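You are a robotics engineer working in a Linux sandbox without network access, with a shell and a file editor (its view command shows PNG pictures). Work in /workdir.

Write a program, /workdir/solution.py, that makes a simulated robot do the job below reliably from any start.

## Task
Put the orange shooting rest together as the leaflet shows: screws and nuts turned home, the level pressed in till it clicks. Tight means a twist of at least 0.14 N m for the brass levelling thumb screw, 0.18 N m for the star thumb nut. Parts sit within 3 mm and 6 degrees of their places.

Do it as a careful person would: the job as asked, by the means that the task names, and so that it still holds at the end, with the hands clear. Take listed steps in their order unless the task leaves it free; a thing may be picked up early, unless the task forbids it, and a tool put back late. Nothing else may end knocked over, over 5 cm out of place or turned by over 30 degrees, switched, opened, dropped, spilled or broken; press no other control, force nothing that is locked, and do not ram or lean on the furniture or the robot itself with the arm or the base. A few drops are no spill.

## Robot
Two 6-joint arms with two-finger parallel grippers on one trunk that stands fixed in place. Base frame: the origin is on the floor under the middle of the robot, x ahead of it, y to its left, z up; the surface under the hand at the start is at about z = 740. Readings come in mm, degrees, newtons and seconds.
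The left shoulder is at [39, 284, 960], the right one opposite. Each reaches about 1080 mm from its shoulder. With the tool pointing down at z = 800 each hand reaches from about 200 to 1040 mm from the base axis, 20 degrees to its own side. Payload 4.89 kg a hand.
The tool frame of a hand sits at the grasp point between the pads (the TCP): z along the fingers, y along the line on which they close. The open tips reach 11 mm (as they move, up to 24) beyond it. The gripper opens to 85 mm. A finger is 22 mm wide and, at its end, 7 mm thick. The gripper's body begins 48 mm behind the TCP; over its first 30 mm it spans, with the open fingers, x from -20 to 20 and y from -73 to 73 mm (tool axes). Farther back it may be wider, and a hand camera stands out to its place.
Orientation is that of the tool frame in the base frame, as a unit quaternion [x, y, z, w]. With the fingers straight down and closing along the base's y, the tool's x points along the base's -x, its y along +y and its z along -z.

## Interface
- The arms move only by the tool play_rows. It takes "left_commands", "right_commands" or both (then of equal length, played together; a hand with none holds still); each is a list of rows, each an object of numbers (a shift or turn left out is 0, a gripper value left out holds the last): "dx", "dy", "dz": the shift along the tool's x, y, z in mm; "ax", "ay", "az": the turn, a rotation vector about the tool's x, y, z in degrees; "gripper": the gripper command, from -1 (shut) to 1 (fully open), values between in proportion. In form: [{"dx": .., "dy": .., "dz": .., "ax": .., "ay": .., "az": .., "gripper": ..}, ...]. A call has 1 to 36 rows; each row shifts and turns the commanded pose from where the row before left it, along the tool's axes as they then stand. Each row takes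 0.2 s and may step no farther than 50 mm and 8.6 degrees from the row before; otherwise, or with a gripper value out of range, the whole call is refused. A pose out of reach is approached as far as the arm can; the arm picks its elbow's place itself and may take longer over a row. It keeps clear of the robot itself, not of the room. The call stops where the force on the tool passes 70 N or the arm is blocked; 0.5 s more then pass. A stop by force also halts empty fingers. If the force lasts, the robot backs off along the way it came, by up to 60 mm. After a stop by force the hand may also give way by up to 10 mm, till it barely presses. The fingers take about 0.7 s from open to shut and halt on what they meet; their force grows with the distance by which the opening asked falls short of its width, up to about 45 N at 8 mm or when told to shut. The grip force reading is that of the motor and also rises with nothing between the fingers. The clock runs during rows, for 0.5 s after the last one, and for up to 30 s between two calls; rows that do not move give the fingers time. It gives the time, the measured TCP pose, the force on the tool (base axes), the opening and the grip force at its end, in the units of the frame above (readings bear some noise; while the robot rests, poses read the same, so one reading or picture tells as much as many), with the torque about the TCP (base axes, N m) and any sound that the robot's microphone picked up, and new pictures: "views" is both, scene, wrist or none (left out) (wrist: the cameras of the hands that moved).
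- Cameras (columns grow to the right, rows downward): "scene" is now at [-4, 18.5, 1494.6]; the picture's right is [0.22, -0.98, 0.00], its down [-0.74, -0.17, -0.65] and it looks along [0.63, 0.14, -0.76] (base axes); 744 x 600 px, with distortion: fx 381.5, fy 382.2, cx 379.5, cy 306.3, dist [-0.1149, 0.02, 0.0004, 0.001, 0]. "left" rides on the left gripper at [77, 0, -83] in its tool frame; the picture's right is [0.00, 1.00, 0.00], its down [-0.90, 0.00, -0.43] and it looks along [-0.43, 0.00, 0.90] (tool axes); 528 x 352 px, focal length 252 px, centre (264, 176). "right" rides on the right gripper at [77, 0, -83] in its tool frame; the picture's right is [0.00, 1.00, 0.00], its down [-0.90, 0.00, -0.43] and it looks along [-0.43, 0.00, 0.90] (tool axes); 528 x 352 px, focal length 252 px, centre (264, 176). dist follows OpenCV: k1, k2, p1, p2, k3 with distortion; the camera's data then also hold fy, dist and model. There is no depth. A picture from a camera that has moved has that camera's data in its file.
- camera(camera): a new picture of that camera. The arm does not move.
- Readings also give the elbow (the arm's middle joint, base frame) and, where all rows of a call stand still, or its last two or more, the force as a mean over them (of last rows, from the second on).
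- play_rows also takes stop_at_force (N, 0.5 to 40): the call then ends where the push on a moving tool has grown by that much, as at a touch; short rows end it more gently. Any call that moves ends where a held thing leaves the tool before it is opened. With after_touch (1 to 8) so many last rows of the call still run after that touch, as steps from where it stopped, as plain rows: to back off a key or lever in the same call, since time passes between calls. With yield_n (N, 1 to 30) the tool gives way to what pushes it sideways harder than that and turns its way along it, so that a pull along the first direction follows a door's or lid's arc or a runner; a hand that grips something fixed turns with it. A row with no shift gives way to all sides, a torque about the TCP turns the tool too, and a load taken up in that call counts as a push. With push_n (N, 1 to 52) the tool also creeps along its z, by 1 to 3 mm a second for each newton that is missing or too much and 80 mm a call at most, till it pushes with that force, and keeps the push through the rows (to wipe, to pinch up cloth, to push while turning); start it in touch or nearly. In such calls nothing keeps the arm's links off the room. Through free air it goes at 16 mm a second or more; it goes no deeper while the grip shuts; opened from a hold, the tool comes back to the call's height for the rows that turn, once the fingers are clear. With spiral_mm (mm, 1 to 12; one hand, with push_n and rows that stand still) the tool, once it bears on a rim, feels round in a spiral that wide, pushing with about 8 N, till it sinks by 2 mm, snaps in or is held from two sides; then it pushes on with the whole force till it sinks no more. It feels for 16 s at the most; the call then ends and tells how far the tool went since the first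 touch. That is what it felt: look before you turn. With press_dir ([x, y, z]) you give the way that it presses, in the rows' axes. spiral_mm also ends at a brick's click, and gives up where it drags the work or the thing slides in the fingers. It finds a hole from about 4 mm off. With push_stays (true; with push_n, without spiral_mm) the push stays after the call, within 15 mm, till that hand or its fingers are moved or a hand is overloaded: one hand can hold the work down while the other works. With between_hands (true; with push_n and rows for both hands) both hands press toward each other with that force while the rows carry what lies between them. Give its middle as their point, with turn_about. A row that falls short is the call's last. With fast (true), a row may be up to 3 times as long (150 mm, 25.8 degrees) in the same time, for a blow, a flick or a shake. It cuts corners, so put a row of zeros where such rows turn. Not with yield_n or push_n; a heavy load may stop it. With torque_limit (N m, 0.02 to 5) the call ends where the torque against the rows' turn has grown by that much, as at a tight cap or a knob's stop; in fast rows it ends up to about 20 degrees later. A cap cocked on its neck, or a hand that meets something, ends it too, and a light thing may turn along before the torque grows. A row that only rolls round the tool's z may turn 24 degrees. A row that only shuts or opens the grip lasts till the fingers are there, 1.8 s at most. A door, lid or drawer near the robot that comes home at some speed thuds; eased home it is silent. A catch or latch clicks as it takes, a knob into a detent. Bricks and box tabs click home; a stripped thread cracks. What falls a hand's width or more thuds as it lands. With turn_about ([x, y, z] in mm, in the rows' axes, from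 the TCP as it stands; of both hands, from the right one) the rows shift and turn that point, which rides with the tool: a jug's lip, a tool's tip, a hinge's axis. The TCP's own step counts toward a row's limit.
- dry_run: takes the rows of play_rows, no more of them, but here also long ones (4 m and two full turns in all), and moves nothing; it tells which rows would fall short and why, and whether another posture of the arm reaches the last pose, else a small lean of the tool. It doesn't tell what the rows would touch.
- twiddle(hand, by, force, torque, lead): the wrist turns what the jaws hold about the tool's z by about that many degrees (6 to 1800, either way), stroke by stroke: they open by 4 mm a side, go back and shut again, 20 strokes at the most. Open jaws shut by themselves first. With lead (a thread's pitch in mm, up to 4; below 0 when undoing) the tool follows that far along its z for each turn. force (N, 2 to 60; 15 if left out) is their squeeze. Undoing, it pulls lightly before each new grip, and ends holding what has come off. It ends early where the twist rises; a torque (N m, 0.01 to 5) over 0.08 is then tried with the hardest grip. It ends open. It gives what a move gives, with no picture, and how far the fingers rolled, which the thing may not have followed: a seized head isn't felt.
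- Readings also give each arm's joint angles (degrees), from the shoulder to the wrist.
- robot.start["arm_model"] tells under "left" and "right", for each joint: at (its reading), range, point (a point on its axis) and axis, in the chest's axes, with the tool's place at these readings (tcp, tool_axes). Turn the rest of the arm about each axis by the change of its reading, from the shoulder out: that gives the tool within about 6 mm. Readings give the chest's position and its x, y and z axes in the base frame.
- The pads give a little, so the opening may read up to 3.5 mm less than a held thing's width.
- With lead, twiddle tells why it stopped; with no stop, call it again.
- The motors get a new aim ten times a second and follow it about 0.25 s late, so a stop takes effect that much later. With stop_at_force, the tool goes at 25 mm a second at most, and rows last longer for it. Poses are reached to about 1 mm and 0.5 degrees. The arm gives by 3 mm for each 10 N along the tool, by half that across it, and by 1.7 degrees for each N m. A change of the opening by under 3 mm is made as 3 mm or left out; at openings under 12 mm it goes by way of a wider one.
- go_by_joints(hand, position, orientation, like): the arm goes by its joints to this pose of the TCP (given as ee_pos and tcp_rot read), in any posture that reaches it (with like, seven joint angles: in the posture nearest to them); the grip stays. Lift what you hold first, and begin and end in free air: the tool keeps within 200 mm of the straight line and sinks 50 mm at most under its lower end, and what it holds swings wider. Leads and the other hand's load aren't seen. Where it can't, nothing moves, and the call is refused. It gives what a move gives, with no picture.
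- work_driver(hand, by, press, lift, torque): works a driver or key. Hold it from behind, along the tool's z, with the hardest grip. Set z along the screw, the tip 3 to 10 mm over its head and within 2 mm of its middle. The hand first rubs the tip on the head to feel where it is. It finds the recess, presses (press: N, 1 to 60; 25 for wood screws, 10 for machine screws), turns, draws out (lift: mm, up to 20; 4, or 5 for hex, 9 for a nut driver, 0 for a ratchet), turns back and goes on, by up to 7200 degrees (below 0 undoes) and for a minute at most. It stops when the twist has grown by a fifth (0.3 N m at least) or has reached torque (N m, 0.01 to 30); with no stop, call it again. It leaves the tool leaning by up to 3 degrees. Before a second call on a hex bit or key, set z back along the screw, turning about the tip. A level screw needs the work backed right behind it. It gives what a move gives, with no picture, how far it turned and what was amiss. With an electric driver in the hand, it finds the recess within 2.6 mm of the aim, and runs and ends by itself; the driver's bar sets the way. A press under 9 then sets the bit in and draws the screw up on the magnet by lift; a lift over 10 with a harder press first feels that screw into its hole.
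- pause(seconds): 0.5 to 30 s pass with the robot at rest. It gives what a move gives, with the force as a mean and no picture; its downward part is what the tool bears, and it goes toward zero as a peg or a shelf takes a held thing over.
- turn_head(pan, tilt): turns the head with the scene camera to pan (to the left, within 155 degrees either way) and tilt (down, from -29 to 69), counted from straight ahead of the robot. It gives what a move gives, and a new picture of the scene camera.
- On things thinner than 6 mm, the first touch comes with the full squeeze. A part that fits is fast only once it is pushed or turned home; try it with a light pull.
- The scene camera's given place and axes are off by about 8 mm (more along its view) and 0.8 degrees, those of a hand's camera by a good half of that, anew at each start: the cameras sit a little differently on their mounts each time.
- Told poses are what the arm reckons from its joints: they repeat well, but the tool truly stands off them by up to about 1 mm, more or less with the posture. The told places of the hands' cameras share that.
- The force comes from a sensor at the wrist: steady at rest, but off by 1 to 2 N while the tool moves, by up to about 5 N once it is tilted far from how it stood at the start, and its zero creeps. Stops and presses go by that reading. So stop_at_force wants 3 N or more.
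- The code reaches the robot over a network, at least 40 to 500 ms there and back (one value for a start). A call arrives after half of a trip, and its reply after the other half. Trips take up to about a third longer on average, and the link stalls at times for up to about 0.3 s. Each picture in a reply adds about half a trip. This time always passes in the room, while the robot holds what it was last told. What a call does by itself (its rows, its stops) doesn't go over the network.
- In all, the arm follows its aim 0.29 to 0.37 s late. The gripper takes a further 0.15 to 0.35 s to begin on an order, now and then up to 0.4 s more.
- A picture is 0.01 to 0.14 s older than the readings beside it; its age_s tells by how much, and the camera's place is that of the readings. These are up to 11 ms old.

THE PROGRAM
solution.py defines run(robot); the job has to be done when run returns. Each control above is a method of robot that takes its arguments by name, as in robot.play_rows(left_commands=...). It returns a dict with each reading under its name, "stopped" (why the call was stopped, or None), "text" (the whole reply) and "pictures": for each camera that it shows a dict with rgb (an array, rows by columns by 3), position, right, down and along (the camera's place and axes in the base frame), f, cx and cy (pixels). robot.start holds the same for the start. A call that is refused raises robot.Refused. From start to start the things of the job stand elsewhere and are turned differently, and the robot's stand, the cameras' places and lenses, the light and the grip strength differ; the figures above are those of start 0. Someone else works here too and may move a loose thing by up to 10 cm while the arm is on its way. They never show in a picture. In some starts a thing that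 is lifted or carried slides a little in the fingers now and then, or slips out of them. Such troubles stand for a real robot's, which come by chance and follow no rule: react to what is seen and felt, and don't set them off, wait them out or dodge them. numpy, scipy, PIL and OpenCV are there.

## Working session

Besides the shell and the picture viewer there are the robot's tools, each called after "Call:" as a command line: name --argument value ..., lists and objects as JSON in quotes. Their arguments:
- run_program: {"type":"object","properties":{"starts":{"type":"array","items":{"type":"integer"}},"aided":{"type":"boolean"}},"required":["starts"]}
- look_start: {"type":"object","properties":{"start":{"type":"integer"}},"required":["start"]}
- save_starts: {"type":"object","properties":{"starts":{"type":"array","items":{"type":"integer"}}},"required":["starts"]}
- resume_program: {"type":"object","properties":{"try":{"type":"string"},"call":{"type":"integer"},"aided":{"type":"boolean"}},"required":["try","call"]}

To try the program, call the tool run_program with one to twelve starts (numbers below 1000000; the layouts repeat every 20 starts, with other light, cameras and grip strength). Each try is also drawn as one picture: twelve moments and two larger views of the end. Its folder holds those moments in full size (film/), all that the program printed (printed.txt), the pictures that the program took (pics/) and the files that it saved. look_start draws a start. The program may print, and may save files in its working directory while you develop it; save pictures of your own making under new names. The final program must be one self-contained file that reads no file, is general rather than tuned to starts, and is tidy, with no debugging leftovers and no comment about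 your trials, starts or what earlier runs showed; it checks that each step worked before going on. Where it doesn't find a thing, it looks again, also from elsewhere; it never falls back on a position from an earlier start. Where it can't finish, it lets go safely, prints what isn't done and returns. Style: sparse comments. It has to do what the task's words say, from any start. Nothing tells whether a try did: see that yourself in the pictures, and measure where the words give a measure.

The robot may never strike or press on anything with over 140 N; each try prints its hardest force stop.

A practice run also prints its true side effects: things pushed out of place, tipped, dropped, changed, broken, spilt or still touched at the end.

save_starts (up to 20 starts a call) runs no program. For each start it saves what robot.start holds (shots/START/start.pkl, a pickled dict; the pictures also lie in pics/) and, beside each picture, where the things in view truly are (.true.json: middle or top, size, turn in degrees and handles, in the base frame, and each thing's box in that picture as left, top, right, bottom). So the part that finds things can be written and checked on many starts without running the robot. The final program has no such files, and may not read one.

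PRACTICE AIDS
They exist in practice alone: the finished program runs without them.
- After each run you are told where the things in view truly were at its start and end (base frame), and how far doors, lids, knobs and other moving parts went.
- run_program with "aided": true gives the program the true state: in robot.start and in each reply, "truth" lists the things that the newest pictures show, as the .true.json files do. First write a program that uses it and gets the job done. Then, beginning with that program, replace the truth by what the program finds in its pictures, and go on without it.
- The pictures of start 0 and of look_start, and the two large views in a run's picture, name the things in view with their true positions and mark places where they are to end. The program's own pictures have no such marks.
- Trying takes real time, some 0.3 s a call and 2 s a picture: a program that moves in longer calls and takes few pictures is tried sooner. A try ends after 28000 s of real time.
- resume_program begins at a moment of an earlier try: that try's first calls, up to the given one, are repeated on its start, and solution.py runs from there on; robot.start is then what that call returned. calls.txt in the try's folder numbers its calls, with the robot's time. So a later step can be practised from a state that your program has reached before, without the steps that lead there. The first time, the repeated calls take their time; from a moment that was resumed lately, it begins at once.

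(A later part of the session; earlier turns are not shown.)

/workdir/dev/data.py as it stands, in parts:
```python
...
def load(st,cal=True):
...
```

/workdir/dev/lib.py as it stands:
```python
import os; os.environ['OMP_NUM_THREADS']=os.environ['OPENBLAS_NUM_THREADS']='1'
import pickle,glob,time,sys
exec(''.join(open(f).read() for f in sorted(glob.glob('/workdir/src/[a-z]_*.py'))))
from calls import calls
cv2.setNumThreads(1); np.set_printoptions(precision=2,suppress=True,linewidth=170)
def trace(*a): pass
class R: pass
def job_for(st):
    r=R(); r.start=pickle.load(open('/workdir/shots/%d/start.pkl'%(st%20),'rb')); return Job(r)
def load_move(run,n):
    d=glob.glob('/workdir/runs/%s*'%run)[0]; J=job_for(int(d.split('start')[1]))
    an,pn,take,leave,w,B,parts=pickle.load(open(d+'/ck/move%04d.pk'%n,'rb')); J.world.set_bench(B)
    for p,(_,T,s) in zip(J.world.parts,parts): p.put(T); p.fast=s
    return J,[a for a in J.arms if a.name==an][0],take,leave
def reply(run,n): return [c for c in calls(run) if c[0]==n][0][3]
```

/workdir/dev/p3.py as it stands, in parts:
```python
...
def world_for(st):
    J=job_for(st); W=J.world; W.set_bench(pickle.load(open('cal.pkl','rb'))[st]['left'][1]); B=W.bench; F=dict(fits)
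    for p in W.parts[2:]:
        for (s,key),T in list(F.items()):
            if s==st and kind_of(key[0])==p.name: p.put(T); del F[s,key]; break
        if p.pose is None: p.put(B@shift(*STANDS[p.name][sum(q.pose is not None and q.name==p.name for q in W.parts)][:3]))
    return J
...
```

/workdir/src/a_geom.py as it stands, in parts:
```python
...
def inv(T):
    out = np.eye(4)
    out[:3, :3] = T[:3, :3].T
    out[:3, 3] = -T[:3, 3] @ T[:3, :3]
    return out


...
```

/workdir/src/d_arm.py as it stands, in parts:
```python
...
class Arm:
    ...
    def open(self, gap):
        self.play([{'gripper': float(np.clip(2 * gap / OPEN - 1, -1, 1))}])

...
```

```bash
cd /workdir && cat src/d_arm.py src/e_plan.py
```

```text
# ---------------------------------------------------------------- the arms

class Trouble(Exception):
    """A step didn't work out and has to be tried again."""


class Lost(Trouble):
    """A search of the whole table didn't turn up a part."""


class Arm:
    """One arm with its gripper and camera."""

    UPPER, FORE, OFFSET, WRIST, TOOL = 425.0, 392.0, 134.0, 100.0, 242.0
    LOW, HIGH = np.array([-100, -60, 16, -10, 22, -171]), np.array([100, 100, 146, 215, 158, 171])

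    def __init__(self, robot, name, world):
        self.robot, self.name, self.world = robot, name, world
        self.side = 1 if name == 'left' else -1
        self.base = np.add(robot.start['chest position'], robot.start['arm_model'][name]['point'][0])
        self.mount, self.bias, self.grey = np.eye(4), np.zeros(3), np.zeros(3)
        self.held, self.hold, self.grip, self.sounds = None, None, None, []
        self.note(robot.start)
        self.aim = self.pose
        self.home = self.forward(np.array([[-55, -8, 108, 100, 90, -30]]))[0][0]
        self.body = [rod(215, 700, 1450, None, *self.base[:2] * (1, -1)), rod(130, 0, 1600, None),
                     rod(150, self.home[2, 3] - 30, 1500, None, *self.home[:2, 3] * (1, -1))]
        self.failures = []

    def note(self, reply):
        self.reply = reply
        self.pose = shift(*self.bias + reply[self.name + '_ee_pos'])
        self.pose[:3, :3] = Rotation.from_quat(reply[self.name + '_tcp_rot']).as_matrix()
        self.gap = reply[self.name + '_finger_gap']
        self.force = np.array(reply[self.name + '_wrist_force'])
        self.sounds += re.findall('heard: (.*)', reply['text'])
        self.joints = np.delete(reply[self.name + '_joint angles'], 2)
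        return reply

    def forward(self, joints):
        """Tool poses, and points along the links, for rows of joint angles."""
        q = np.radians(joints).T[..., None]
        heading, pitch, lean = -self.side * q[0], q[1] + q[2] - q[3], self.side * (q[4] - np.pi / 2)
        u, v = np.cos(heading) * X + np.sin(heading) * Y, np.cos(heading) * Y - np.sin(heading) * X
        elbow = self.base + self.UPPER * (np.sin(q[1]) * u + np.cos(q[1]) * Z)
        end = elbow + self.FORE * (np.sin(q[1] + q[2]) * u + np.cos(q[1] + q[2]) * Z)
        bend = end - self.side * self.OFFSET * v
        out = np.cos(pitch) * u - np.sin(pitch) * Z
        wrist = bend + self.WRIST * out
        z = np.sin(lean) * v - np.cos(lean) * np.cross(out, v)
        x = -np.cos(q[5]) * out + self.side * np.sin(q[5]) * np.cross(z, out)
        poses = np.tile(np.eye(4), (len(joints), 1, 1))
        poses[:, :3] = np.stack([x, np.cross(z, x), z, wrist + self.TOOL * z], -1)
        links = [elbow + k * (end - elbow) for k in (0, 0.25, 0.5, 0.75, 1)] + [(end + bend) / 2, bend, wrist]
        return poses, np.stack(links, 1)

    def inverse(self, poses):
        """Joint angles in the elbow-up posture, and by how many degrees they keep within their ranges."""
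        x, z = poses[:, :3, 0], poses[:, :3, 2]
        wrist = poses[:, :3, 3] - self.TOOL * z - self.base
        heading = np.arctan2(wrist[:, 1], wrist[:, 0]) + self.side * np.arcsin(
            self.OFFSET / np.maximum(norm(wrist[:, :2]), self.OFFSET))
        u = np.cos(heading)[:, None] * X + np.sin(heading)[:, None] * Y
        v = np.cross(Z, u)
        out = unit(np.cross(z, v))
        bend = wrist - self.WRIST * out
        r, h = np.sum(bend * u, 1), bend[:, 2]
        elbow = np.arccos(np.clip((r * r + h * h - self.UPPER ** 2 - self.FORE ** 2) / (2 * self.UPPER * self.FORE), -1, 1))
        shoulder = np.arctan2(r, h) - np.arctan2(self.FORE * np.sin(elbow), self.UPPER + self.FORE * np.cos(elbow))
        pitch = np.arctan2(-out[:, 2], np.sum(out * u, 1))
        lean = np.arcsin(np.clip(np.sum(z * v, 1), -1, 1))
        roll = np.arctan2(self.side * np.sum(x * np.cross(z, out), 1), -np.sum(x * out, 1))
        joints = np.degrees(np.stack([-self.side * heading, shoulder, elbow, shoulder + elbow - pitch,
                                      np.pi / 2 + self.side * lean, roll], 1))
        return joints, np.minimum(joints - self.LOW, self.HIGH - joints).min(1)

    def room(self, poses, gap, solids, within=12.0, load=None):
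        """The least clearance of hand, links and load at each pose."""
        (points, needs), solids = hand_points(round(gap)), solids + self.body
        if load is not None:
            points, needs = np.vstack([points, load]), np.r_[needs, np.zeros(len(load))]
        room = (clearance(carried(poses, points), solids, within + 4) - needs).min(1)
        links = self.forward(self.inverse(poses)[0])[1]
        return np.minimum(np.minimum(room, clearance(links, solids, within + 68).min(1) - 68), within)

    def route(self, goal):
        """Poses that lead to the goal clear of all that is known, or None."""
        solids, load = self.world.solids([self.held]), None
        if self.held:
            load = apply(self.hold, self.held.kind.points)
        ends = np.array([self.pose, goal])
        allowed = np.minimum(self.room(ends, self.gap, solids, 15, load) - 1, 14)
        if allowed[1] < -1.5:
            return None
        top = max(self.pose[2, 3], goal[2, 3])
        for rise, back in ((None, 0), (0, 0), (40, 0), (90, 0), (150, 0), (40, 70), (90, 70), (150, 70), (150, 150), (220, 150)):
            stops = list(ends)
            if rise is not None:
                stops[1:1] = [shift(*unit((self.base - T[:3, 3]) * (1, 1, 0)) * back) @ shift(z=top + rise - T[2, 3]) @ T
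                              for T in ends]
            path = self.through(np.array(stops))
            if path is not None:
                away = norm(path[:, None, :3, 3] - ends[:, :3, 3])
                if (self.room(path, self.gap, solids, 15, load) >= np.minimum((allowed + 0.15 * away).min(1), 14)).all():
                    return path
        return None

    def through(self, stops):
        """Closely spaced poses along straight lines in joint space."""
        joints, margin = self.inverse(stops)
        if (margin[1:] < 0).any():
            return None
        errors = np.array([inv(a) @ b for a, b in zip(self.forward(joints)[0], stops)])
        path = []
        for i in range(len(stops) - 1):
            line = self.forward(np.linspace(joints[i], joints[i + 1], 12))[0]
            length = norm(np.diff(line[:, :3, 3], axis=0)).max() * 11
            turned = max(norm(rotvec(inv(a) @ b)) for a, b in zip(line, line[1:])) * 11
            count = int(np.ceil(max(length / 20, turned / 4)))
            if count:
                path += list(self.forward(np.linspace(joints[i], joints[i + 1], count + 1)[1:])[0][:-1]) + [stops[i + 1]]
        return np.array(path or [stops[-1]])

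    def rows(self, poses):
        rows = []
        for a, b in zip([self.aim] + list(poses), poses):
            step = inv(a) @ b
            rows.append(dict(zip(('dx', 'dy', 'dz', 'ax', 'ay', 'az'), map(float, (*step[:3, 3], *rotvec(step))))))
        return rows

    def play(self, rows, **options):
        """Plays rows and keeps track of the commanded pose that the next ones count from."""
        self.note(self.robot.play_rows(**{self.name + '_commands': rows}, **options))
        for row in rows:
            step = [row.get(k, 0) for k in ('dx', 'dy', 'dz', 'ax', 'ay', 'az')]
            self.aim = self.aim @ shift(*step[:3]) @ turn(step[3:])
        lag = inv(self.aim) @ self.pose
        trust = 1 if self.reply['stopped'] or 'push_n' in options or norm(lag[:3, 3]) > 15 else 0.3
        self.aim = self.aim @ shift(*lag[:3, 3] * trust) @ turn(rotvec(lag) * trust)
        if self.held and self.gap < min(self.grip.width / 2, 2.5):
            self.lose()
        return self.reply

    def lose(self):
        """Takes note that the held part is gone; it is first looked for right below."""
        part, self.held = self.held, None
        centre = apply(self.pose @ self.hold, part.kind.shape.centre)
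        part.put(resting(part.kind, self.pose @ self.hold, (*centre[:2], self.world.floor(centre))))
        raise Trouble('the %s slipped out of the fingers' % part.name)

    def travel(self, goal):
        """Goes to a pose through free air."""
        for _ in range(4):
            path = self.route(goal)
            if path is None:
                raise Trouble('no clear way for the %s arm' % self.name)
            path = list(path if self.held else path[::-2][::-1])
            while path and not self.play(self.rows(path[:36]))['stopped']:
                path = path[36:]
            if norm(self.pose[:3, 3] - goal[:3, 3]) < 4 and norm(rotvec(inv(self.pose) @ goal)) < 2:
                return
            if self.reply['stopped']:
                break
        raise Trouble('the %s arm did not arrive: %s' % (self.name, self.reply['stopped']))

    def line(self, goal, step=15.0, **options):
        """Goes straight to a pose nearby; tells whether the move was stopped."""
        way, twist = goal[:3, 3] - self.aim[:3, 3], rotvec(inv(self.aim) @ goal)
        count = int(np.clip(np.ceil(max(norm(way) / step, norm(twist) / 5)), 1, 36))
        poses = [shift(*way * k) @ self.aim @ turn(twist * k) for k in np.arange(1, count + 1) / count]
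        return self.play(self.rows(poses), **options)['stopped']

    def settle(self, goal):
        for _ in range(3):
            self.line(goal)
            if norm(self.pose[:3, 3] - goal[:3, 3]) < 0.5:
                break

    def feel(self, way, steps, force=4.0):
        """Goes on along a direction by these steps, until it touches something; tells whether it did."""
        for first in range(0, len(steps), 36):
            poses = [shift(*way * d) @ self.aim for d in np.cumsum(steps[first:first + 36])]
            if self.play(self.rows(poses), stop_at_force=force)['stopped']:
                return True
        return False

    def push(self, force, rows=2, **options):
        """Bears straight down with this force."""
        return self.play([{}] * rows, push_n=force, press_dir=[float(k) for k in -Z @ self.aim[:3, :3]], **options)

    def twiddle(self, **options):
        self.note(self.robot.twiddle(hand=self.name, **options))
        self.aim = self.pose
        return self.reply

    def look(self):
        return View(self.robot.camera(camera=self.name)['pictures'][self.name], self)

    def open(self, gap):
        self.play([{'gripper': float(np.clip(2 * gap / OPEN - 1, -1, 1))}])

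    @property
    def busy(self):
        return norm(self.pose[:3, 3] - self.home[:3, 3]) > 10

    def park(self):
        if self.busy:
            self.travel(self.home)

    def viewpoints(self, target, distance, subject=None):
        """Clear tool poses that point the camera at the target, with their pitch, azimuth and blocked share."""
        grid = np.array(list(itertools.product((10, 25, 40, 52), range(-180, 180, 20))), float)
        poses = np.array([shift(*target) @ turn(Z, azimuth) @ turn(Y, -pitch) @ DOWN @ turn(Z, 90) @ shift(z=-distance)
                          @ turn(X, -5) @ inv(CAMERA) for pitch, azimuth in grid])
        good = self.inverse(poses)[1] > 3
        if good.any():
            good[good] = np.min([self.room(poses[good], gap, self.world.solids(), 16) for gap in (self.gap, OPEN)], 0) > 15
        others = Shape([s for s in self.world.solids([subject]) if (s.normals @ target > s.offsets).any()])
        marks = target + 10 * np.array([Z, X + Z, Z - X, Y + Z, Z - Y])
        blocked = np.array([others.hides(marks, (T @ CAMERA)[:3, 3]).mean() for T in poses[good]])
        return poses[good], *grid[good].T, blocked

    def view(self, target, distance, pitch, azimuth):
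        """Takes a picture of the target from about this side."""
        poses, pitches, azimuths, _ = self.viewpoints(target, distance)
        return self.visit(poses, abs(pitches - pitch) / 10 + abs((azimuths - azimuth + 180) % 360 - 180) / 30)

    def view_anew(self, target, distance, earlier, subject=None):
        """Takes a picture of the target from a side that the earlier views don't cover."""
        for farther in (0, 50, 110):
            poses, pitches, _, blocked = self.viewpoints(target, distance + farther, subject)
            if len(poses) > 3:
                break
        if not len(poses):
            return None
        apart = [angle((poses @ CAMERA)[:, :3, 3] - target, v.eye - target) for v in earlier] or [42 - abs(pitches - 25)]
        effort = abs(self.inverse(poses)[0] - self.joints).max(1)
        return self.visit(poses, effort / 12 + 60 * blocked - np.minimum(np.min(apart, 0), 42))

    def visit(self, poses, costs):
        for pose in poses[np.argsort(costs)[:4]]:
            try:
                self.travel(pose)
                if self.gap < OPEN - 5:
                    self.open(OPEN)
                return self.look()
            except Trouble:
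                continue
        return None


# ---------------------------------------------------------------- planning the grips

BACK = 45.0
BLOCKED = 25.0


class Place:
    """Where a part can be put, counted from the part it goes on, if any.

    It enters the place `depth` above it and is let go up to `drop` above it.
    A part that has to be turned there must be held along its axis.
    """

    def __init__(self, local, parent=None, depth=0.0, drop=0.0, price=0.0, turned=False):
        self.local, self.parent, self.depth, self.drop, self.price, self.turned = local, parent, depth, drop, price, turned

    @property
    def pose(self):
        return self.parent.pose @ self.local if self.parent else self.local


def lift_height(part, pose, world, room):
    """How far the part has to rise from a pose to have this much room all round."""
    solids, points = world.solids([part]), apply(pose, part.kind.points)
    heights = np.arange(0, 130, 4.0)
    clear = clearance(points + heights[:, None, None] * Z, solids, room + 1).min(1) >= room
    return heights[np.argmax(clear)] if clear.any() else 60.0


def ways_in(tools, rise):
    """The poses that the tool passes on its way in and out."""
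    return [tools, tools @ shift(z=-18), tools @ shift(z=-BACK), shift(z=rise / 2) @ tools, shift(z=rise) @ tools]


def hand_room(arm, tools, grip, rise, turned, solids):
    passed = ways_in(tools, rise) + [tools @ turn(Z, a) for a in range(20, 360, 20) if turned]
    return np.min([arm.room(tools, grip.width, solids, 6)] + [arm.room(T, grip.opening, solids, 6) for T in passed], 0)


def grip_costs(arm, part, place, world, grips):
    """For each grip of the part at this place, its cost and the tool pose that goes with it."""
    pose = shift(z=place.drop) @ place.pose
    rise = lift_height(part, pose, world, 8)
    fast = world.solids([p for p in world.parts if p is part or not p.fast])
    loose = [s for p in world.parts if p is not part and not p.fast for s in p.solids]
    tools = pose @ part.kind.spins[:, None] @ np.array([g.pose for g in grips])
    tilt = angle(tools[..., :3, 2], -Z)
    costs = np.where((tilt < 67) & [g.axial or not place.turned for g in grips],
                     [g.cost for g in grips] + (tilt / 40) ** 2 + 6 * tools[..., 2, 1] ** 2, np.inf)
    costs += max(0, -arm.side * pose[1, 3] - 60) / 60
    for failed in arm.failures:
        alike = np.sum(tools[..., :3, :3] * failed[:3, :3], (2, 3)) > 2.85
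        costs += 6 * (alike & (norm(tools[..., :3, 3] - failed[:3, 3]) < 25))
    live = np.isfinite(costs)
    margin = np.min([arm.inverse(poses)[1] for poses in ways_in(tools[live], rise)], 0)
    roll = abs(arm.inverse(tools[live])[0][:, 5])
    costs[live] += np.where(margin > 0, np.maximum(0, 1 - margin / 15) ** 2 * 3 + (roll / 170) ** 2, np.inf)
    best, chosen = np.full(len(grips), np.inf), tools[0].copy()
    widths = np.array([g.width for g in grips])
    while True:
        spin, least = costs.argmin(0), costs.min(0)
        pending = least < best - 0.3
        if not pending.any():
            return best, chosen
        for width in set(widths[pending]):
            g = np.nonzero(pending & (widths == width))[0]
            trial, grip, cost = tools[spin[g], g], grips[g[0]], least[g]
            cost[arm.room(trial, width, fast, 2) < 0.7] = np.inf
            for solids, needed, price in ((fast, 0.7, np.inf), (loose, 2, BLOCKED)):
                live = np.isfinite(cost)
                if live.any():
                    room = hand_room(arm, trial[live], grip, rise, place.turned, solids)
                    cost[live] += np.where(room < needed, price, np.maximum(0, 4 - room) / 4)
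            better = cost < best[g]
            best[g[better]], chosen[g[better]] = cost[better], trial[better]
            costs[spin[g], g] = np.inf


def free_spots(part, world, wishes):
    """Clear places on the table or board, the nearest one to each wish."""
    spots = apply(world.bench, np.mgrid[-380:101:20, -420:421:20, :1].reshape(3, -1).T)
    spots = spots[spots[:, 0] > 420]
    spots[:, 2] = world.floor(spots)
    ring = level(circle(part.kind.shape.radius + 14, sides=8), 0)
    even = np.ptp(world.floor(spots[:, None] + ring), axis=1) < 1
    things = world.solids([part])[3:]
    room = np.min([clearance(spots + (0, 0, z), things, 200) for z in (5, 18, 30, 50)], 0) - part.kind.shape.radius
    works = apply(world.base.pose, [(*foot, 0) for foot in FEET] + [(0, 0, 0)])
    room = np.minimum(room, norm((spots[:, None] - works)[..., :2]).min(1) - 85 - part.kind.shape.radius)
    cramped = np.where(even, 5 * np.maximum(0, 50 - room) + 100 * np.maximum(0, 12 - room), np.inf)
    return spots[sorted({np.argmin(cramped + norm((spots - wish)[:, :2])) for wish in wishes})]


def resting(kind, attitude, spot):
    pose = shift(*spot) @ placed(attitude, 0) @ shift(*-kind.shape.centre)
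    return shift(z=spot[2] - apply(pose, kind.shape.corners)[:, 2].min()) @ pose


def stopovers(part, world, toward):
    """Places where the part can be set down for a new grip, or to be out of the way."""
    kind, places = part.kind, []
    others = [s for p in world.parts if p is not part and not p.fast for s in p.solids]
    for *point, depth in STANDS.get(part.name, []):
        place = Place(shift(*point), world.holders, depth)
        if clearance(apply(shift(z=6) @ place.pose, kind.points), others, 5).min() > 2:
            places.append(place)
    middle = np.array([min(world.bench[0, 3] - 230, 520), 0, 0])
    for spot in free_spots(part, world, [part.centre, middle, (middle + toward) / 2]):
        for k in LAYS.get(part.name, []):
            yaws = range(0, 360 if k else max(360 // len(kind.symmetry), 45), 45)
            places += [Place(resting(kind, turn(Z, yaw) @ kind.rests[k], spot), price=2 + 2 * bool(k)) for yaw in yaws]
    return places


class Reach:
    """How well each arm, with each grip, can get at a part in a place."""

    def __init__(self, arms, part, place, world, grips=None):
        self.arms, self.part, self.place, self.grips = arms, part, place, grips or part.kind.grips
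        self.costs, self.tools = map(np.array, zip(*[grip_costs(arm, part, place, world, self.grips) for arm in arms]))

    def hop(self, other):
        return (self.costs + other.costs).min() + other.place.price + 5


class Move:
    """Taking a part in one place and putting it in another, with one grip."""

    def __init__(self, start, end, total=0.0):
        if not np.isfinite(start.hop(end) + total):
            raise Trouble('there is no way to grip the %s' % start.part.name)
        a, g = np.unravel_index(np.argmin(start.costs + end.costs), end.costs.shape)
        self.arm, self.part, self.grip, self.place, self.total = start.arms[a], start.part, start.grips[g], end.place, total
        self.take, self.leave = start.tools[a, g], end.tools[a, g]


def plan(arms, part, goals, world):
    """The next move toward one of the goals."""
    start, ends = Reach(arms, part, Place(part.pose), world), [Reach(arms, part, goal, world) for goal in goals]
    ways, stops = [(start.hop(end), end) for end in ends], []
    if min(way[0] for way in ways) > 14 and np.isfinite(start.costs).any() and len(goals) == 1:
        for place in stopovers(part, world, goals[0].pose[:3, 3]):
            if place.price and min(way[0] for way in ways) < 22:
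                break
            stops.append(Reach(arms, part, place, world))
            ways.append((start.hop(stops[-1]) + stops[-1].hop(ends[0]), stops[-1]))
        ways += [(start.hop(a) + a.hop(b) + b.hop(ends[0]), a) for a, b in itertools.permutations(stops, 2)]
    total, end = min(ways, key=lambda way: way[0])
    return Move(start, end, total)
```

```bash
cd /workdir && cat src/f_look.py
```

```text
# ---------------------------------------------------------------- finding things

SEEN, LIKELY, SURE = 0.27, 0.42, 0.48


class Lookout:
    """Moves the cameras about to find the bench and the parts."""

    def __init__(self, robot, world, arms):
        self.robot, self.world, self.arms = robot, world, arms

    def use(self, arm):
        for other in self.arms:
            if other is not arm:
                other.park()
        return arm

    def spot_bench(self):
        picture = self.robot.start['pictures']['scene']
        for pan, tilt in ((0, 50), (25, 45), (-25, 45), (0, 35), (0, 60)):
            bench, match = spot_tripod(picture)
            if match > 0.55:
                return bench
            picture = self.robot.turn_head(pan=pan, tilt=tilt)['pictures']['scene']
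        raise Trouble('the tripod base is nowhere to be seen')

    def set_grey(self, arm, views):
        solids = self.world.fixed + self.world.base.solids + self.world.holders.solids
        board = [v.image[v.expect(solids).behind[v.index] == 'board'] for v in views]
        arm.grey = 2 * np.log(np.median([np.median(b, 0) for b in board if len(b)], 0))

    def tour(self, arm, stops):
        views = [self.use(arm).view(apply(self.world.bench, target), *side) for target, *side in stops]
        return [v for v in views if v]

    def overview(self, arm, twist=0):
        """Pictures of this arm's half of the table."""
        stops = ((-200, 110, 0), (-200, 350, 20), (20, 340, -20), (0, 140, -40), (40, 190, 60))
        return self.tour(arm, [((x, y * arm.side, 0), 330, 15 + abs(twist) / 4, (azimuth + twist) * arm.side)
                               for x, y, azimuth in stops])

    def set_up(self):
        """Finds the bench, calibrates the cameras on it, and finds the parts."""
        world, hub = self.world, (-15, 0, 35)
        world.set_bench(self.spot_bench())
        world.unseen = [box(-420, 150, -480, 560, TABLE, 100, None).moved(world.bench)]
        first = self.tour(self.arms[0], [(hub, 300, 25, 0), (hub, 300, 25, -60)])
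        if not first:
            raise Trouble('the tripod base is out of reach')
        self.set_grey(self.arms[0], first)
        poses = np.array([world.bench @ turn(Z, yaw) for yaw in (-4, -2, 0, 2, 4)])
        offsets = np.mgrid[-60:61:3, -60:61:3, :1].reshape(3, -1).T
        scores = sweep(TRIPOD, poses, offsets, [v.expect(world.fixed[:3]) for v in first], 3)
        world.set_bench(leaders(poses, offsets, scores, 1)[0])
        close, wide = [], list(first)
        for arm in self.arms:
            sides = ((230, 40, -60), (230, 25, -140), (230, 40, 40), (230, 10, 100), (300, 25, 0))
            close += self.tour(arm, [(hub, distance, pitch, azimuth * arm.side) for distance, pitch, azimuth in sides])
            wide += close[-1:] + self.overview(arm)
        world.set_bench(calibrate(self.arms, [v.expect([], 16) for v in set(close + wide)], world.bench))
        for arm in self.arms:
            self.set_grey(arm, [v for v in close if v.arm is arm])
            arm.note(arm.reply)
            arm.aim = shift(*arm.bias) @ arm.aim
        world.unseen = []
        wide = [v.afresh() for v in wide]
        doubtful = []
        for name in SIGNS:
            parts = world.named(name)
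            found = self.guesses(parts, wide) + [(None, 0)] * len(parts)
            for part, (pose, quality) in zip(parts, found):
                part.put(pose)
                doubtful += [part] * int(quality < SURE)
        for part in doubtful:
            self.find(part, wide)

    def taken(self, pose, parts):
        """Whether one of these parts would lie where another is known to be."""
        kind = parts[0].kind
        others = [s for p in self.world.parts if p not in parts and (p.kind is kind or not p.fast) for s in p.solids]
        return np.mean(clearance(apply(pose, kind.points), others, 2) < 0.8) > 0.45

    def guesses(self, parts, views, near=None):
        """Poses for these parts of one kind, with their quality, the best first."""
        kind, world, found = parts[0].kind, self.world, []
        for view in views:
            view.expect(world.solids(parts))
        stands = [apply(world.bench, np.add(stand[:3], kind.shape.centre)) for stand in STANDS.get(kind.name, [])]
        points = list(candidates(kind, views, world, len(parts) + 4, near))
        points = points + stands if kind.name == 'screw' else stands + points
        cradle = world.named('cradle')[0]
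        if cradle.fast and not world.named('bag')[0].fast:
            points += [apply(cradle.pose, (x, y, 50)) for x in (-11, 11) for y in range(-66, 67, 22)]
        for point in points:
            chosen = showing(views, point, 3)
            if chosen:
                span = max(12, kind.shape.radius / 3)
                pose, _, quality = recognise(kind, chosen, point, span, world, kind.name in ('jaw', 'cradle'))
                twins = [f for f in found if kind.misfit(pose, f[0])[0] < 18]
                if quality > 0.15 and not self.taken(pose, parts) and all(f[1] < quality for f in twins):
                    found = [f for f in found if all(f is not t for t in twins)] + [(pose, quality)]
            if sum(f[1] > SURE for f in found) >= len(parts):
                break
        return sorted(found, key=lambda f: -f[1])

    def close_ups(self, point, distance, count, subject, earlier=()):
        views = []
        for arm in sorted(self.arms, key=lambda a: norm(a.base - point) - 60 * a.busy):
            while len(views) < count and (view := self.use(arm).view_anew(point, distance, [*earlier, *views], subject)):
                views.append(view)
        return views

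    def study(self, part, guess):
        """Looks closely where the part may be. Gives the quality of the best fit there, its pose and the views."""
        part.put(guess)
        kind, views = part.kind, []
        distance = 150 + 0.65 * max(0, np.ptp(kind.shape.corners, axis=0).max() - 50)
        for count in (2, 1):
            views += self.close_ups(part.centre, distance, count, part, views)
            if not views:
                return 0, guess, views
            for view in views:
                view.expect(self.world.solids([part]))
            anew = recognise(kind, views, part.centre, max(12, kind.shape.radius / 4), self.world)
            kept = best_fit(kind.shape, [guess], views, spread=(2, 2, 2, 0.7, 0.7, 2))
            trace('kept', part, views, kept, anew)
            pose, _, quality = kept if kept[1] > anew[1] - 0.06 * abs(anew[1]) else anew
            if not 0.08 < quality < LIKELY:
                break
        return 0 if self.taken(pose, [part]) else quality, pose, views

    def leads(self, part, wide):
        """Lists of poses where the part may be: where it was, around there, then anywhere on the table."""
        last = None if part.pose is None else part.centre
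        yield [] if last is None else [part.pose]
        for twist in (None, 0, 70, -70):
            part.put(None)
            near = None
            if twist is not None:
                views = [v for arm in self.arms for v in self.overview(arm, twist)]
            elif wide or last is None:
                views = wide
            else:
                near, views = last, self.close_ups(last, 300, 3, part)
            yield [pose for pose, _ in self.guesses([part], views, near)[:3]] if views else []

    def find(self, part, wide=(), unmoved=SEEN):
        """Gets a close look at the part. The longer the search, the less sure a fit has to be."""
        last, best = part.pose, (0, None, [])
        for guesses, needed in zip(self.leads(part, wide), (LIKELY, 0.37, 0.32, SEEN, SEEN)):
            for guess in guesses:
                best = max(best, self.study(part, guess), key=lambda fit: fit[0])
                if guess is last and best[0] > 0 and part.kind.misfit(best[1], last)[0] < 4:
                    needed = unmoved
                if best[0] >= LIKELY:
                    break
            if best[0] >= needed:
                part.put(best[1])
                part.views = best[2]
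                return
        part.put(None)
        raise Lost('the %s is nowhere to be seen' % part.name)
```

```bash
cd /workdir && cat src/g_job.py; cat dev/p3.py
```

```text
# ---------------------------------------------------------------- the job

STUDS = [shift(0, 68 * side) @ turn(Z, -90 * side) for side in (1, -1)]
# The leaflet's steps: the part, what it goes on, its seats there, and how high above them it enters and is let go.
STEPS = [
    ('screw', 'base', [shift(x, y, 1) for x, y in FEET], 25, 7.5),
    ('level', 'base', [shift(LEVEL_X, 0, 36)], 7.5, 2.5),
    ('ring', 'base', [shift(z=HUB_TOP)], 16, 4),
    ('wheel', 'base', [shift(z=60)], 12, 0),
    ('column', 'base', [shift(z=24)], 48, 0),
    ('cradle', 'column', [shift(z=63.7)], 30, 0),
    ('jaw', 'cradle', [shift(z=38) @ stud for stud in STUDS], 20, 0),
    ('washer', 'cradle', [shift(z=41.4) @ stud for stud in STUDS], 16.6, 5.6),
    ('nut', 'cradle', [shift(z=44.4) @ stud for stud in STUDS], 13.6, 5.5),
    ('bag', 'cradle', [shift(z=38) @ turn(Z, 90)], 28, 0),
    ('pin', 'cradle', [shift(75.8, 0, 36.7)], 19, 0),
]
# The pitch of each thread, and the twist in N m to which it is turned home.
THREADS = {'screw': (1.25, 0.2), 'nut': (1.0, 0.25)}


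class Job:
    def __init__(self, robot):
        self.robot, self.world = robot, World()
        self.arms = [Arm(robot, name, self.world) for name in ('left', 'right')]
        self.lookout = Lookout(robot, self.world, self.arms)
        self.seats = [(name, Place(local, self.world.named(parent)[0], depth, drop, turned=name == 'nut'))
                      for name, parent, places, depth, drop in STEPS for local in places]

    def reach(self, move):
        """Brings the open fingers round the part, after a last look that it is still there."""
        arm, part, shape = self.lookout.use(move.arm), move.part, move.part.kind.shape
        arm.failures.append(move.take)
        arm.open(move.grip.opening)
        arm.travel(move.take @ shift(z=-BACK))
        view = arm.look().expect(self.world.solids([part]))
        pose, _, quality = best_fit(shape, [part.pose], [view], spread=(3, 3, 0.5, 1, 1, 2))
        trace('reach', part, view, pose, quality)
        if quality < 0.2 or part.kind.misfit(pose, part.pose)[0] > 3:
            raise Trouble('the %s is not where it was' % part.name)
        tilt = 0.05 if move.place.turned and move.take is move.leave else 1
        pose = refine(shape, part.pose, part.views + [view], spread=(1, 1, 1, tilt, tilt, 2), reaches=(3, 2))
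        tool = pose @ inv(part.pose) @ move.take
        part.put(pose)
        arm.settle(tool @ shift(z=5 - BACK))
        if not arm.feel(tool[:3, 2], [3] * 6 + [2] * 7 + [1] * 8):
            arm.settle(tool)
        elif (tool[:3, 3] - arm.pose[:3, 3]) @ tool[:3, 2] < 3:
            arm.line(arm.pose @ shift(z=-0.7))
        else:
            arm.line(tool @ shift(z=-BACK))
            raise Trouble('the fingers met something on the way to the %s' % part.name)
        if move.grip.flat:
            arm.open(move.grip.width + 5)
            arm.feel(tool[:3, 2], [0.5] * 9)
        arm.held, arm.hold, arm.grip = part, inv(arm.pose) @ part.pose, move.grip

    def take(self, move):
        arm, part, width = move.arm, move.part, move.grip.width
        self.reach(move)
        rise = lift_height(part, part.pose, self.world, 8)
        if width > 10 and not move.grip.flat:
            arm.open(width + 3)
        arm.open(0)
        if not max(width - 4, width / 3) < arm.gap < width + 3:
            self.let_go(arm)
            raise Trouble('the fingers missed the %s' % part.name)
        if arm.feel(Z, [1.5] * 4 + [4] * int(rise / 4), 20):
            self.let_go(arm)
            raise Trouble('the %s is stuck' % part.name)
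        arm.failures.pop()

    def let_go(self, arm):
        arm.held.put(arm.pose @ arm.hold)
        arm.held = None
        arm.open(arm.grip.opening)
        arm.line(arm.aim @ shift(z=-BACK), 8)

    def check_hold(self, arm, view):
        """Finds how the part now sits between the pads; tells whether it has slid."""
        part, shape = arm.held, arm.held.kind.shape
        view.expect(self.world.solids([part]))
        expected = arm.pose @ arm.hold
        frame = placed(arm.pose, apply(expected, arm.grip.point))
        # One picture doesn't show shifts along its line of sight, so a slide is taken to go downward if it can.
        sight, fall = [unit(way @ frame[:3, :3] * (1, 0, 1)) for way in (frame[:3, 3] - view.eye, -Z)]
        across = frame @ swing(Z, np.cross(Y, sight))
        frame = frame @ swing(Z, fall) if angle(sight, fall) > 25 else across
        view.likelihoods['white'] = view.likelihood('steel')
        still = best_fit(shape, [expected], [view], spread=(0.1, 0.4, 0.4, 0.5, 0.7, 0.5), frame=across, reaches=(3, 2, 2))
        poses = np.array([frame @ turn(Y, a) @ inv(frame) @ expected for a in range(-30, 31, 5)])
        offsets = np.arange(-12 * (frame is across), 18.1, 1.5)[:, None] * frame[:3, 2]
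        starts = [still[0]] + leaders(poses, offsets, sweep(shape, poses, offsets, [view], 1.5), 4)
        free = best_fit(shape, starts, [view], spread=(0.2, 0.4, 3, 1, 4, 1), frame=frame, reaches=(4, 3, 2, 2))
        trace('hold', part, view, still, free, expected, placed(arm.pose, frame[:3, 3]))
        distance, turned = part.kind.misfit(free[0], still[0])
        slid = (distance > 1.5 or turned > 6) and free[2] > max(still[2] + 0.12 + turned / 200, 0.25)
        pose = free[0] if slid else still[0]
        arm.hold = inv(arm.pose) @ pose
        part.put(pose)
        return slid

    def align(self, place, views):
        """Corrects the pose of what a place belongs to."""
        world, frame = self.world, shift(*place.pose[:3, 3])
        views = [view.expect(world.solids()) for view in views]
        for part in [world.holders if place.parent is world.holders else world.base, place.parent][:1 + (place.parent.name == 'cradle')]:
            tilt = 0.4 if part.name == 'cradle' else 0.05
            pose = refine(part.kind.shape, part.pose, views, (1.5, 1.5, 0.3, tilt, tilt, 0.6), frame, (6, 4, 3, 2, 2), part.load)
            trace('guide', part.kind.shape, views[-1], pose, 0, part.pose, frame)
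            part.put(pose)

    def rethink(self, arm, places):
        """The best of these places for the part as it is held now, and the tool's pose there."""
        grip = copy.copy(arm.grip)
        grip.pose = inv(arm.hold)
        grip.axial = grip.axial and angle(grip.pose[:3, 2], -Z) < 6 and norm(grip.pose[:2, 3]) < 4
        best = min((Reach([arm], arm.held, place, self.world, [grip]) for place in places),
                   key=lambda r: r.costs.min() + r.place.price)
        if best.costs.min() >= BLOCKED:
            raise Trouble('the %s cannot be put there as it is held' % arm.held.name)
        return best.place, best.tools[0, 0]

    def leave(self, arm, place, tool, checked=True):
        """Carries the held part to a place and lowers it into it, by feel."""
        part = arm.held

        def above(height):
            return shift(z=height) @ part.kind.nearest(place.pose, tool @ arm.hold) @ inv(arm.hold)

        def height():
            return (arm.pose @ arm.hold)[2, 3] - place.pose[2, 3]

        arm.failures.append(tool)
        hover = max(place.depth + 8, lift_height(part, place.pose, self.world, 6))
        arm.travel(above(hover))
        for _ in range(3 * checked):
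            view = arm.look()
            if not self.check_hold(arm, view):
                break
            arm.failures.pop()
            tool = self.rethink(arm, [place])[1]
            arm.failures.append(tool)
            arm.feel(Z, [3] * 3)
            arm.travel(above(hover))
        if place.parent and checked:
            self.align(place, [view])
        arm.settle(above(place.depth + 3))
        arm.feel(-Z, [0.7] * 9 + [1.2] * int(place.depth / 1.2 + 10))
        trace('height', height(), place.drop, place.depth)
        rim = max(place.depth - 7, place.drop + 2.5) if place.depth else np.inf
        if height() > rim:
            arm.push(8, spiral_mm=4)
            trace('height', height())
        if place.depth and place.drop + 2.5 < height() < rim:
            arm.push(7, 8, yield_n=2)
            trace('height', height())
        if height() > rim:
            arm.line(above(hover), 5)
            raise Trouble('the %s did not go in' % part.name)
        arm.failures.pop()

    def recover(self):
        """Leaves both hands empty; a part that is still held is set down."""
        for arm, attempt in itertools.product(self.arms, range(3)):
            try:
                if arm.held:
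                    part = arm.held
                    part.put(arm.pose @ arm.hold)
                    spot = free_spots(part, self.world, [part.centre])[0]
                    places = [Place(resting(part.kind, turn(Z, yaw) @ part.pose, spot), price=9) for yaw in range(0, 360, 45)]
                    if attempt == 0:
                        places += stopovers(part, self.world, part.centre)
                    if attempt < 2:
                        self.leave(arm, *self.rethink(arm, places), checked=False)
                    else:
                        arm.feel(-Z, [2] * 150)
                    self.let_go(arm)
            except Trouble as trouble:
                trace('trouble', trouble)

    def in_the_way(self, move):
        for other in self.world.parts:
            if other is not move.part and not other.fast and other.solids:
                ends = (move.take, False), (move.leave, move.place.turned)
                if min(hand_room(move.arm, tool[None], move.grip, 40, turned, other.solids) for tool, turned in ends) < 2:
                    return other
        return None

    def clear_for(self, move, waiting):
        """Puts aside a loose part that hinders the move; tells whether there was one."""
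        other = self.in_the_way(move)
        trace('move', move, other)
        if other is None or other in waiting:
            return False
        if not other.views:
            self.lookout.find(other)
        if self.in_the_way(move) is other:
            places = [p for p in stopovers(other, self.world, other.centre) if norm(p.pose[:3, 3] - other.pose[:3, 3]) > 40]
            self.bring(other, places, [*waiting, move.part])
        return True

    def bring(self, part, goals, waiting=()):
        """Brings the part to one of the goals, with new grips on the way if need be. It ends still held."""
        for _ in range(8):
            if not part.views:
                self.lookout.find(part)
            move = plan(self.arms, part, goals, self.world)
            if not self.clear_for(move, waiting):
                self.take(move)
                self.leave(move.arm, move.place, move.leave)
                if move.place in goals and not waiting:
                    return move.arm
                self.let_go(move.arm)
                if move.place in goals:
                    return None
        raise Trouble('the %s could not be brought to its place' % part.name)

    def grip_axially(self, part, seat):
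        """Gets the fingers round a part that stands in its seat, ready to turn it."""
        views = part.views
        part.put(placed(seat.pose, part.centre) @ shift(*-part.kind.shape.centre))
        part.views = views
        for _ in range(5):
            reach = Reach(self.arms, part, Place(part.pose, turned=True), self.world)
            move = Move(reach, reach)
            move.leave = move.take
            if not self.clear_for(move, ()):
                self.reach(move)
                move.arm.failures.pop()
                return move.arm
        raise Trouble('there is no room to turn the %s' % part.name)

    def turn_home(self, arm, seat):
        part = arm.held
        pitch, torque = THREADS[part.name]
        start, travel = arm.pose, (arm.pose @ arm.hold)[2, 3] - seat.pose[2, 3]
        rolled, tight = 0, False
        while not tight and rolled < 360 * (travel / pitch + 4):
            reply = arm.twiddle(by=720, force=20, torque=torque, lead=pitch)
            if arm.gap < arm.grip.width - 5:
                arm.lose()
            rolled += max(reply['fingers rolled'], 240)
            tight = 'torque asked' in (reply['stopped'] or '')
            sunk = min(travel, pitch * rolled / 360)
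            if not tight and start[2, 3] - sunk < arm.pose[2, 3] - 1:
                arm.line(placed(arm.pose, start[:3, 3] - sunk * Z))
        arm.hold = inv(arm.pose) @ seat.pose
        self.let_go(arm)
        trace('turned', rolled, travel, tight)
        return tight

    def clicked(self):
        return any('snap' in sound or 'click' in sound for arm in self.arms for sound in arm.sounds)

    def press_home(self, arm):
        for force in (35, 50):
            if not self.clicked():
                arm.push(force, 10)

    def poke_home(self, part):
        """Presses on a part that stands in its seat with the tips of the shut fingers."""
        top = shift(*part.centre[:2], apply(part.pose, part.kind.shape.corners)[:, 2].max() + tip_reach(0) + 8)
        tools = np.array([top @ turn(Z, yaw) @ DOWN @ turn(Y, lean) for lean in (0, 15, -15) for yaw in range(0, 360, 30)])
        for arm in sorted(self.arms, key=lambda a: -a.busy):
            good = (arm.inverse(tools)[1] > 3) & (arm.room(shift(z=-12) @ tools, 0, self.world.solids([part])) > 3)
            if good.any():
                self.lookout.use(arm).open(0)
                arm.travel(tools[good][0])
                arm.feel(-Z, [0.7] * 25)
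                self.press_home(arm)
                arm.line(shift(z=20) @ arm.aim, 5)
                break
        part.views = []

    def sits(self, part, seat, slack=0.0, unmoved=SEEN):
        """Whether the part is seen to sit in its seat, or no more than `slack` above it."""
        if not part.views:
            self.lookout.find(part, unmoved=unmoved)
            if norm(part.pose[:3, 3] - seat.pose[:3, 3]) < 30:
                self.align(seat, part.views)
                for view in part.views:
                    view.expect(self.world.solids([part]))
                trace('seated', part, seat)
        raised = shift(z=np.clip(part.pose[2, 3] - seat.pose[2, 3], -3, slack)) @ seat.pose
        distance, turned = part.kind.misfit(part.pose, raised)
        if part.name == 'nut':
            turned = angle(part.pose[:3, 2], raised[:3, 2])
        return distance < 2.9 and turned < (9 if slack or part.name in ('nut', 'washer') else 5.5)

    def choose(self, name, seat):
        """The loose part of this kind that is easiest to bring to the seat."""
        def effort(part):
            if part.pose is None:
                return np.inf
            if norm(part.pose[:3, 3] - seat.pose[:3, 3]) < 30:
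                return 0
            try:
                return plan(self.arms, part, [seat], self.world).total
            except Trouble:
                return 1000

        loose = [p for p in self.world.named(name) if not p.fast]
        return min(loose, key=effort) if len(loose) > 1 else loose[0]

    def attempt(self, part, seat):
        """Tries once to get the part into its seat and fast there; tells whether it is."""
        threaded, clicks, tight = part.name in THREADS, part.name == 'level', False
        if not self.sits(part, seat, seat.drop + 2 if threaded or clicks else 0):
            arm = self.bring(part, [seat])
            if clicks:
                self.press_home(arm)
            if threaded and arm.grip.axial:
                tight = self.turn_home(arm, seat)
            else:
                self.let_go(arm)
        elif threaded:
            tight = self.turn_home(self.grip_axially(part, seat), seat)
        elif clicks and not self.clicked():
            self.poke_home(part)
        done = tight if threaded else self.clicked() or not clicks
        return done and self.sits(part, seat, unmoved=0.15)

    def fit(self, name, seat):
        """Does one step of the leaflet."""
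        for arm in self.arms:
            arm.sounds, arm.failures = [], []
        patience = 12
        while patience > 0:
            patience -= 1
            try:
                part = self.choose(name, seat)
                if self.attempt(part, seat):
                    part.put(part.kind.nearest(part.pose, seat.pose))
                    part.fast = True
                    seat.parent.riders.append(part)
                    return
            except Trouble as trouble:
                trace('trouble', trouble)
                patience -= 5 * isinstance(trouble, Lost)
                self.recover()
                for other in self.world.parts:
                    other.views = []
        raise Trouble('the %s would not go into its place' % name)
from lib import *
from data import kind_of
fits=pickle.load(open('fits.pkl','rb'))
def world_for(st):
    J=job_for(st); W=J.world; W.set_bench(pickle.load(open('cal.pkl','rb'))[st]['left'][1]); B=W.bench; F=dict(fits)
    for p in W.parts[2:]:
        for (s,key),T in list(F.items()):
            if s==st and kind_of(key[0])==p.name: p.put(T); del F[s,key]; break
        if p.pose is None: p.put(B@shift(*STANDS[p.name][sum(q.pose is not None and q.name==p.name for q in W.parts)][:3]))
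    return J
def mock(J,out):
    W=J.world
    def find(part,*a,**k): part.views=[1]
    def go(arm,T):
        if arm.route(T) is None: raise Trouble('no route')
        arm.pose=arm.aim=T
    def take(m):
        a=m.arm; a.failures.append(m.take); a.pose=a.home; a.gap=m.grip.opening; go(a,m.take@shift(z=-BACK)); a.failures.pop()
        a.held,a.hold,a.grip,a.gap=m.part,inv(m.take)@m.part.pose,m.grip,m.grip.width; a.pose=shift(z=lift_height(m.part,m.part.pose,W,8)+6)@m.take
        out.append('%s %s w%.0f l%d t%.0f>%.0f%s'%(m.part.name[:3],a.name[0],m.grip.width,m.grip.lean,angle(m.take[:3,2],-Z),angle(m.leave[:3,2],-Z),'' if m.place.parent else ' lay'))
    def leave(a,place,tool,checked=True):
        a.failures.append(tool); hover=max(place.depth+8,lift_height(a.held,place.pose,W,6))
        try: go(a,shift(z=hover-place.drop)@tool)
        except Trouble: a.held=None; raise
        a.failures.pop(); a.pose=shift(z=-place.drop)@tool
    def let_go(a): a.held.put(a.pose@a.hold); a.held=None
    J.lookout.find=find; J.take=take; J.leave=leave; J.let_go=let_go
def do(J,name,seat,out):
    for i in range(4):
        try:
            p=J.choose(name,seat); a=J.bring(p,[seat]); ax=a.grip.axial; J.let_go(a)
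            if name in THREADS and not ax:
                r=Reach(J.arms,p,Place(seat.pose,turned=True),J.world); out.append('axial %.0f'%r.costs.min())
            break
        except Trouble as e: out.append('!!%s'%e)
    p.put(seat.pose); p.fast=True; seat.parent.riders.append(p)
if __name__=='__main__':
  for st in map(int,sys.argv[1:]):
    J=world_for(st); out=[]; mock(J,out); t=time.time(); worst=0
    for name,seat in J.seats:
        n=len(out); t1=time.time(); do(J,name,seat,out); worst=max(worst,time.time()-t1)
        if len(out)==n+1: out[-1]=out[-1].split()[0]+':'+out[-1].split()[1]+out[-1].split()[-1]
        else: out[n:]=['{'+' | '.join(out[n:])+'}']
    print(st,' '.join(out),'%.0fs worst %.0f'%(time.time()-t,worst),flush=True)
```

```bash
cd /workdir/dev && cat lib.py data.py sub.py sum.sh lg.sh && cat > /tmp/q.py <<'E'
from p3 import *
np.set_printoptions(precision=2,suppress=True)
for st in (5,10,9,14,4):
    J=world_for(st); W=J.world
    for p in W.parts:
        if p.name in('column','level','bag'):
            L=inv(W.bench)@p.pose; print(st,p.name,L[:3,3],L[2,:3],W.bench[:3,3])
E
cp /tmp/q.py q2.py && python q2.py; python - <<'E'
import json,glob
for st in (5,10,9,14):
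    f=sorted(glob.glob(f'/workdir/shots/{st}/pics/*scene*.true.json'))[0]
    d=json.load(open(f)); d=d if isinstance(d,list) else d.get('things',d)
    for t in d:
        if any(k in t['name'] for k in('column','spirit')): print(st,{k:v for k,v in t.items() if k!='box'})
E
```

```text
import os; os.environ['OMP_NUM_THREADS']=os.environ['OPENBLAS_NUM_THREADS']='1'
import pickle,glob,time,sys
exec(''.join(open(f).read() for f in sorted(glob.glob('/workdir/src/[a-z]_*.py'))))
from calls import calls
cv2.setNumThreads(1); np.set_printoptions(precision=2,suppress=True,linewidth=170)
def trace(*a): pass
class R: pass
def job_for(st):
    r=R(); r.start=pickle.load(open('/workdir/shots/%d/start.pkl'%(st%20),'rb')); return Job(r)
def load_move(run,n):
    d=glob.glob('/workdir/runs/%s*'%run)[0]; J=job_for(int(d.split('start')[1]))
    an,pn,take,leave,w,B,parts=pickle.load(open(d+'/ck/move%04d.pk'%n,'rb')); J.world.set_bench(B)
    for p,(_,T,s) in zip(J.world.parts,parts): p.put(T); p.fast=s
    return J,[a for a in J.arms if a.name==an][0],take,leave
def reply(run,n): return [c for c in calls(run) if c[0]==n][0][3]
import os; os.environ['OMP_NUM_THREADS']=os.environ['OPENBLAS_NUM_THREADS']='1'
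import pickle,glob,time,sys
exec(''.join(open('/workdir/src/%s.py'%n).read() for n in('a_geom','b_models','c_vision')))
cv2.setNumThreads(1); np.set_printoptions(precision=2,suppress=True,linewidth=170)
STARTS=[0,1,4,5,6,7,9,10,14,15,17,18]
NAME=dict(screw='levelling',level='spirit',ring='ring',wheel='wheel',column='column',cradle='cradle',jaw='jaw',washer='washer',nut=' nut',bag='bag',pin='pin')
def kind_of(n): return ([k for k,w in NAME.items() if w in n]+['other'])[0]
class A:
    def __init__(s,n): s.name=n; s.mount=np.eye(4); s.bias=np.zeros(3)
def load(st,cal=True):
    d=pickle.load(open(glob.glob('/workdir/runs/00[89]_start%d/data.pkl'%st)[0],'rb'))
    arms={n:A(n) for n in('left','right')}; W=World(); W.set_bench(d['bench'])
    if cal:
        c=pickle.load(open('/workdir/dev/cal.pkl','rb'))[st]
        for n in arms: arms[n].mount=c[n][0]; arms[n].bench=c[n][1]; arms[n].bias=c[n][3]; arms[n].grey=np.log((np.exp(c[n][2])-1)/255+.01)
        W.set_bench(c['left'][1])
    vs=[]
    for v in d['views']:
        if v['tag']=='scene': continue
        a=arms[v['arm']]; a.pose=v['pose']; a.gap=v['gap']
        w=View(v['pic'],a); w.tag=v['tag']; w.rgb=v['pic']['rgb']; vs.append(w)
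    return d,W,arms,vs
def overlay(v,items,k=2,box=None,centre=None):
    im=cv2.resize((255*(v.rgb[:,:,::-1]/255.)**.8).astype(np.uint8),None,fx=k,fy=k,interpolation=cv2.INTER_CUBIC)
    for sh,T in items:
        P,uv=v.outline(sh,T)[:2]
        for p,s in zip((uv+.5)*k-.5,v.sees(P)):
            if 0<p[0]<im.shape[1] and 0<p[1]<im.shape[0]: cv2.circle(im,(int(round(p[0])),int(round(p[1]))),1,(0,255,0) if s else (255,0,255),-1)
    if box: im=cv2.getRectSubPix(im,box,tuple(map(float,v.project(np.array(centre,float))[0]*k)))
    return np.ascontiguousarray(im[::-1,::-1])
def sheet(ims,cols,out='/workdir/pics/a.png'):
    ims=list(ims)
    while len(ims)%cols: ims.append(ims[0]*0)
    cv2.imwrite(out,np.vstack([np.hstack(ims[i:i+cols]) for i in range(0,len(ims),cols)]))
def sub(f,a,b,n=1):
    f='/workdir/'+f; s=open(f).read(); assert a in s,(f,a); open(f,'w').write(s.replace(a,b,n))
#!/bin/bash
for d in /workdir/runs/$1*; do echo "$(basename $d): $(grep '===' $d/log.txt | tail -1)"; grep -E "TROUBLE|Error|Trouble:|REFUSED|heard: (thud|crack)|limit at" $d/log.txt | awk '{k=$0; sub(/^[0-9]+ [0-9]+ /,"",k); if(k!=p) print "   " $0; p=k}' | cut -c1-130 | head -${N:-8}; done
#!/bin/bash
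# lg.sh RUN a b [grep]
awk -v a=$2 -v b=$3 '$1>=a && $1<=b' /workdir/runs/$1*/log.txt | grep -E "${4:-.}" | sed -E "s/'press_dir': \[[^]]*\],? ?//; s/\| anew.*(true)/\1/; s/ +/ /g; s/the (left|right) tool went since the first touch/went/; s/it sank and bears again, or is held from two sides/sank/" | cut -c1-${W:-190}
5 level [-216.21   68.19  -11.28] [-0.   -0.02  1.  ] [725.4  119.16 752.89]
5 column [102.59 188.22  10.7 ] [-0.96 -0.18  0.21] [725.4  119.16 752.89]
5 bag [  49.53 -180.4     1.1 ] [-0.01  0.    1.  ] [725.4  119.16 752.89]
10 level [-196.81  362.88  -12.71] [-0.01  0.    1.  ] [625.53  19.9  752.6 ]
10 column [ 86.02 180.36   0.23] [0. 0. 1.] [625.53  19.9  752.6 ]
10 bag [  50.01 -180.68    1.46] [-0.01  0.    1.  ] [625.53  19.9  752.6 ]
9 level [-218.85   21.27    8.21] [-0.02 -0.02 -1.  ] [725.73  19.84 752.46]
9 column [ 33.49 193.64   1.  ] [ 0. -0.  1.] [725.73  19.84 752.46]
9 bag [  36.28 -181.23    0.15] [0.02 0.01 1.  ] [725.73  19.84 752.46]
14 level [-232.77  375.08    8.23] [-0.04  0.04 -1.  ] [774.71  21.1  752.58]
14 column [ 51.   194.25   3.87] [ 0.03 -0.01  1.  ] [774.71  21.1  752.58]
14 bag [  50.59 -179.72    1.22] [-0.02  0.    1.  ] [774.71  21.1  752.58]
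4 level [-232.39  214.15  -11.65] [ 0.01 -0.02  1.  ] [824.88 -30.37 752.09]
4 column [ 76.29 219.7    4.87] [0.01 0.   1.  ] [824.88 -30.37 752.09]
4 bag [  43.69 -204.86    1.07] [-0.01  0.    1.  ] [824.88 -30.37 752.09]
5 {'name': 'square column', 'centre': [830.0, 262.0, 772.0], 'size': [44.0, 44.0, 94.0], 'yaw': 51.0, 'tilt': 77, 'foot_top_z': [737.0, 808.0]}
5 {'name': 'round spirit level', 'centre': [509.0, 188.0, 749.0], 'size': [22.0, 22.0, 19.0], 'yaw': 30.0, 'tilt': 0, 'foot_top_z': [740.0, 759.0]}
10 {'name': 'square column', 'centre': [711.0, 200.0, 799.0], 'size': [44.0, 44.0, 94.0], 'yaw': 21.0, 'tilt': 0, 'foot_top_z': [752.0, 846.0]}
10 {'name': 'round spirit level', 'centre': [429.0, 382.0, 749.0], 'size': [22.0, 22.0, 19.0], 'yaw': 98.0, 'tilt': 0, 'foot_top_z': [740.0, 759.0]}
9 {'name': 'square column', 'centre': [758.0, 213.0, 799.0], 'size': [44.0, 44.0, 94.0], 'yaw': 163.0, 'tilt': 0, 'foot_top_z': [752.0, 846.0]}
9 {'name': 'round spirit level', 'centre': [506.0, 41.0, 749.0], 'size': [22.0, 22.0, 19.0], 'yaw': -83.0, 'tilt': 180, 'foot_top_z': [740.0, 759.0]}
14 {'name': 'square column', 'centre': [825.0, 214.0, 803.0], 'size': [44.0, 44.0, 94.0], 'yaw': -122.0, 'tilt': 2, 'foot_top_z': [755.0, 850.0]}
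14 {'name': 'round spirit level', 'centre': [543.0, 397.0, 749.0], 'size': [22.0, 22.0, 19.0], 'yaw': 155.0, 'tilt': 180, 'foot_top_z': [740.0, 759.0]}
```

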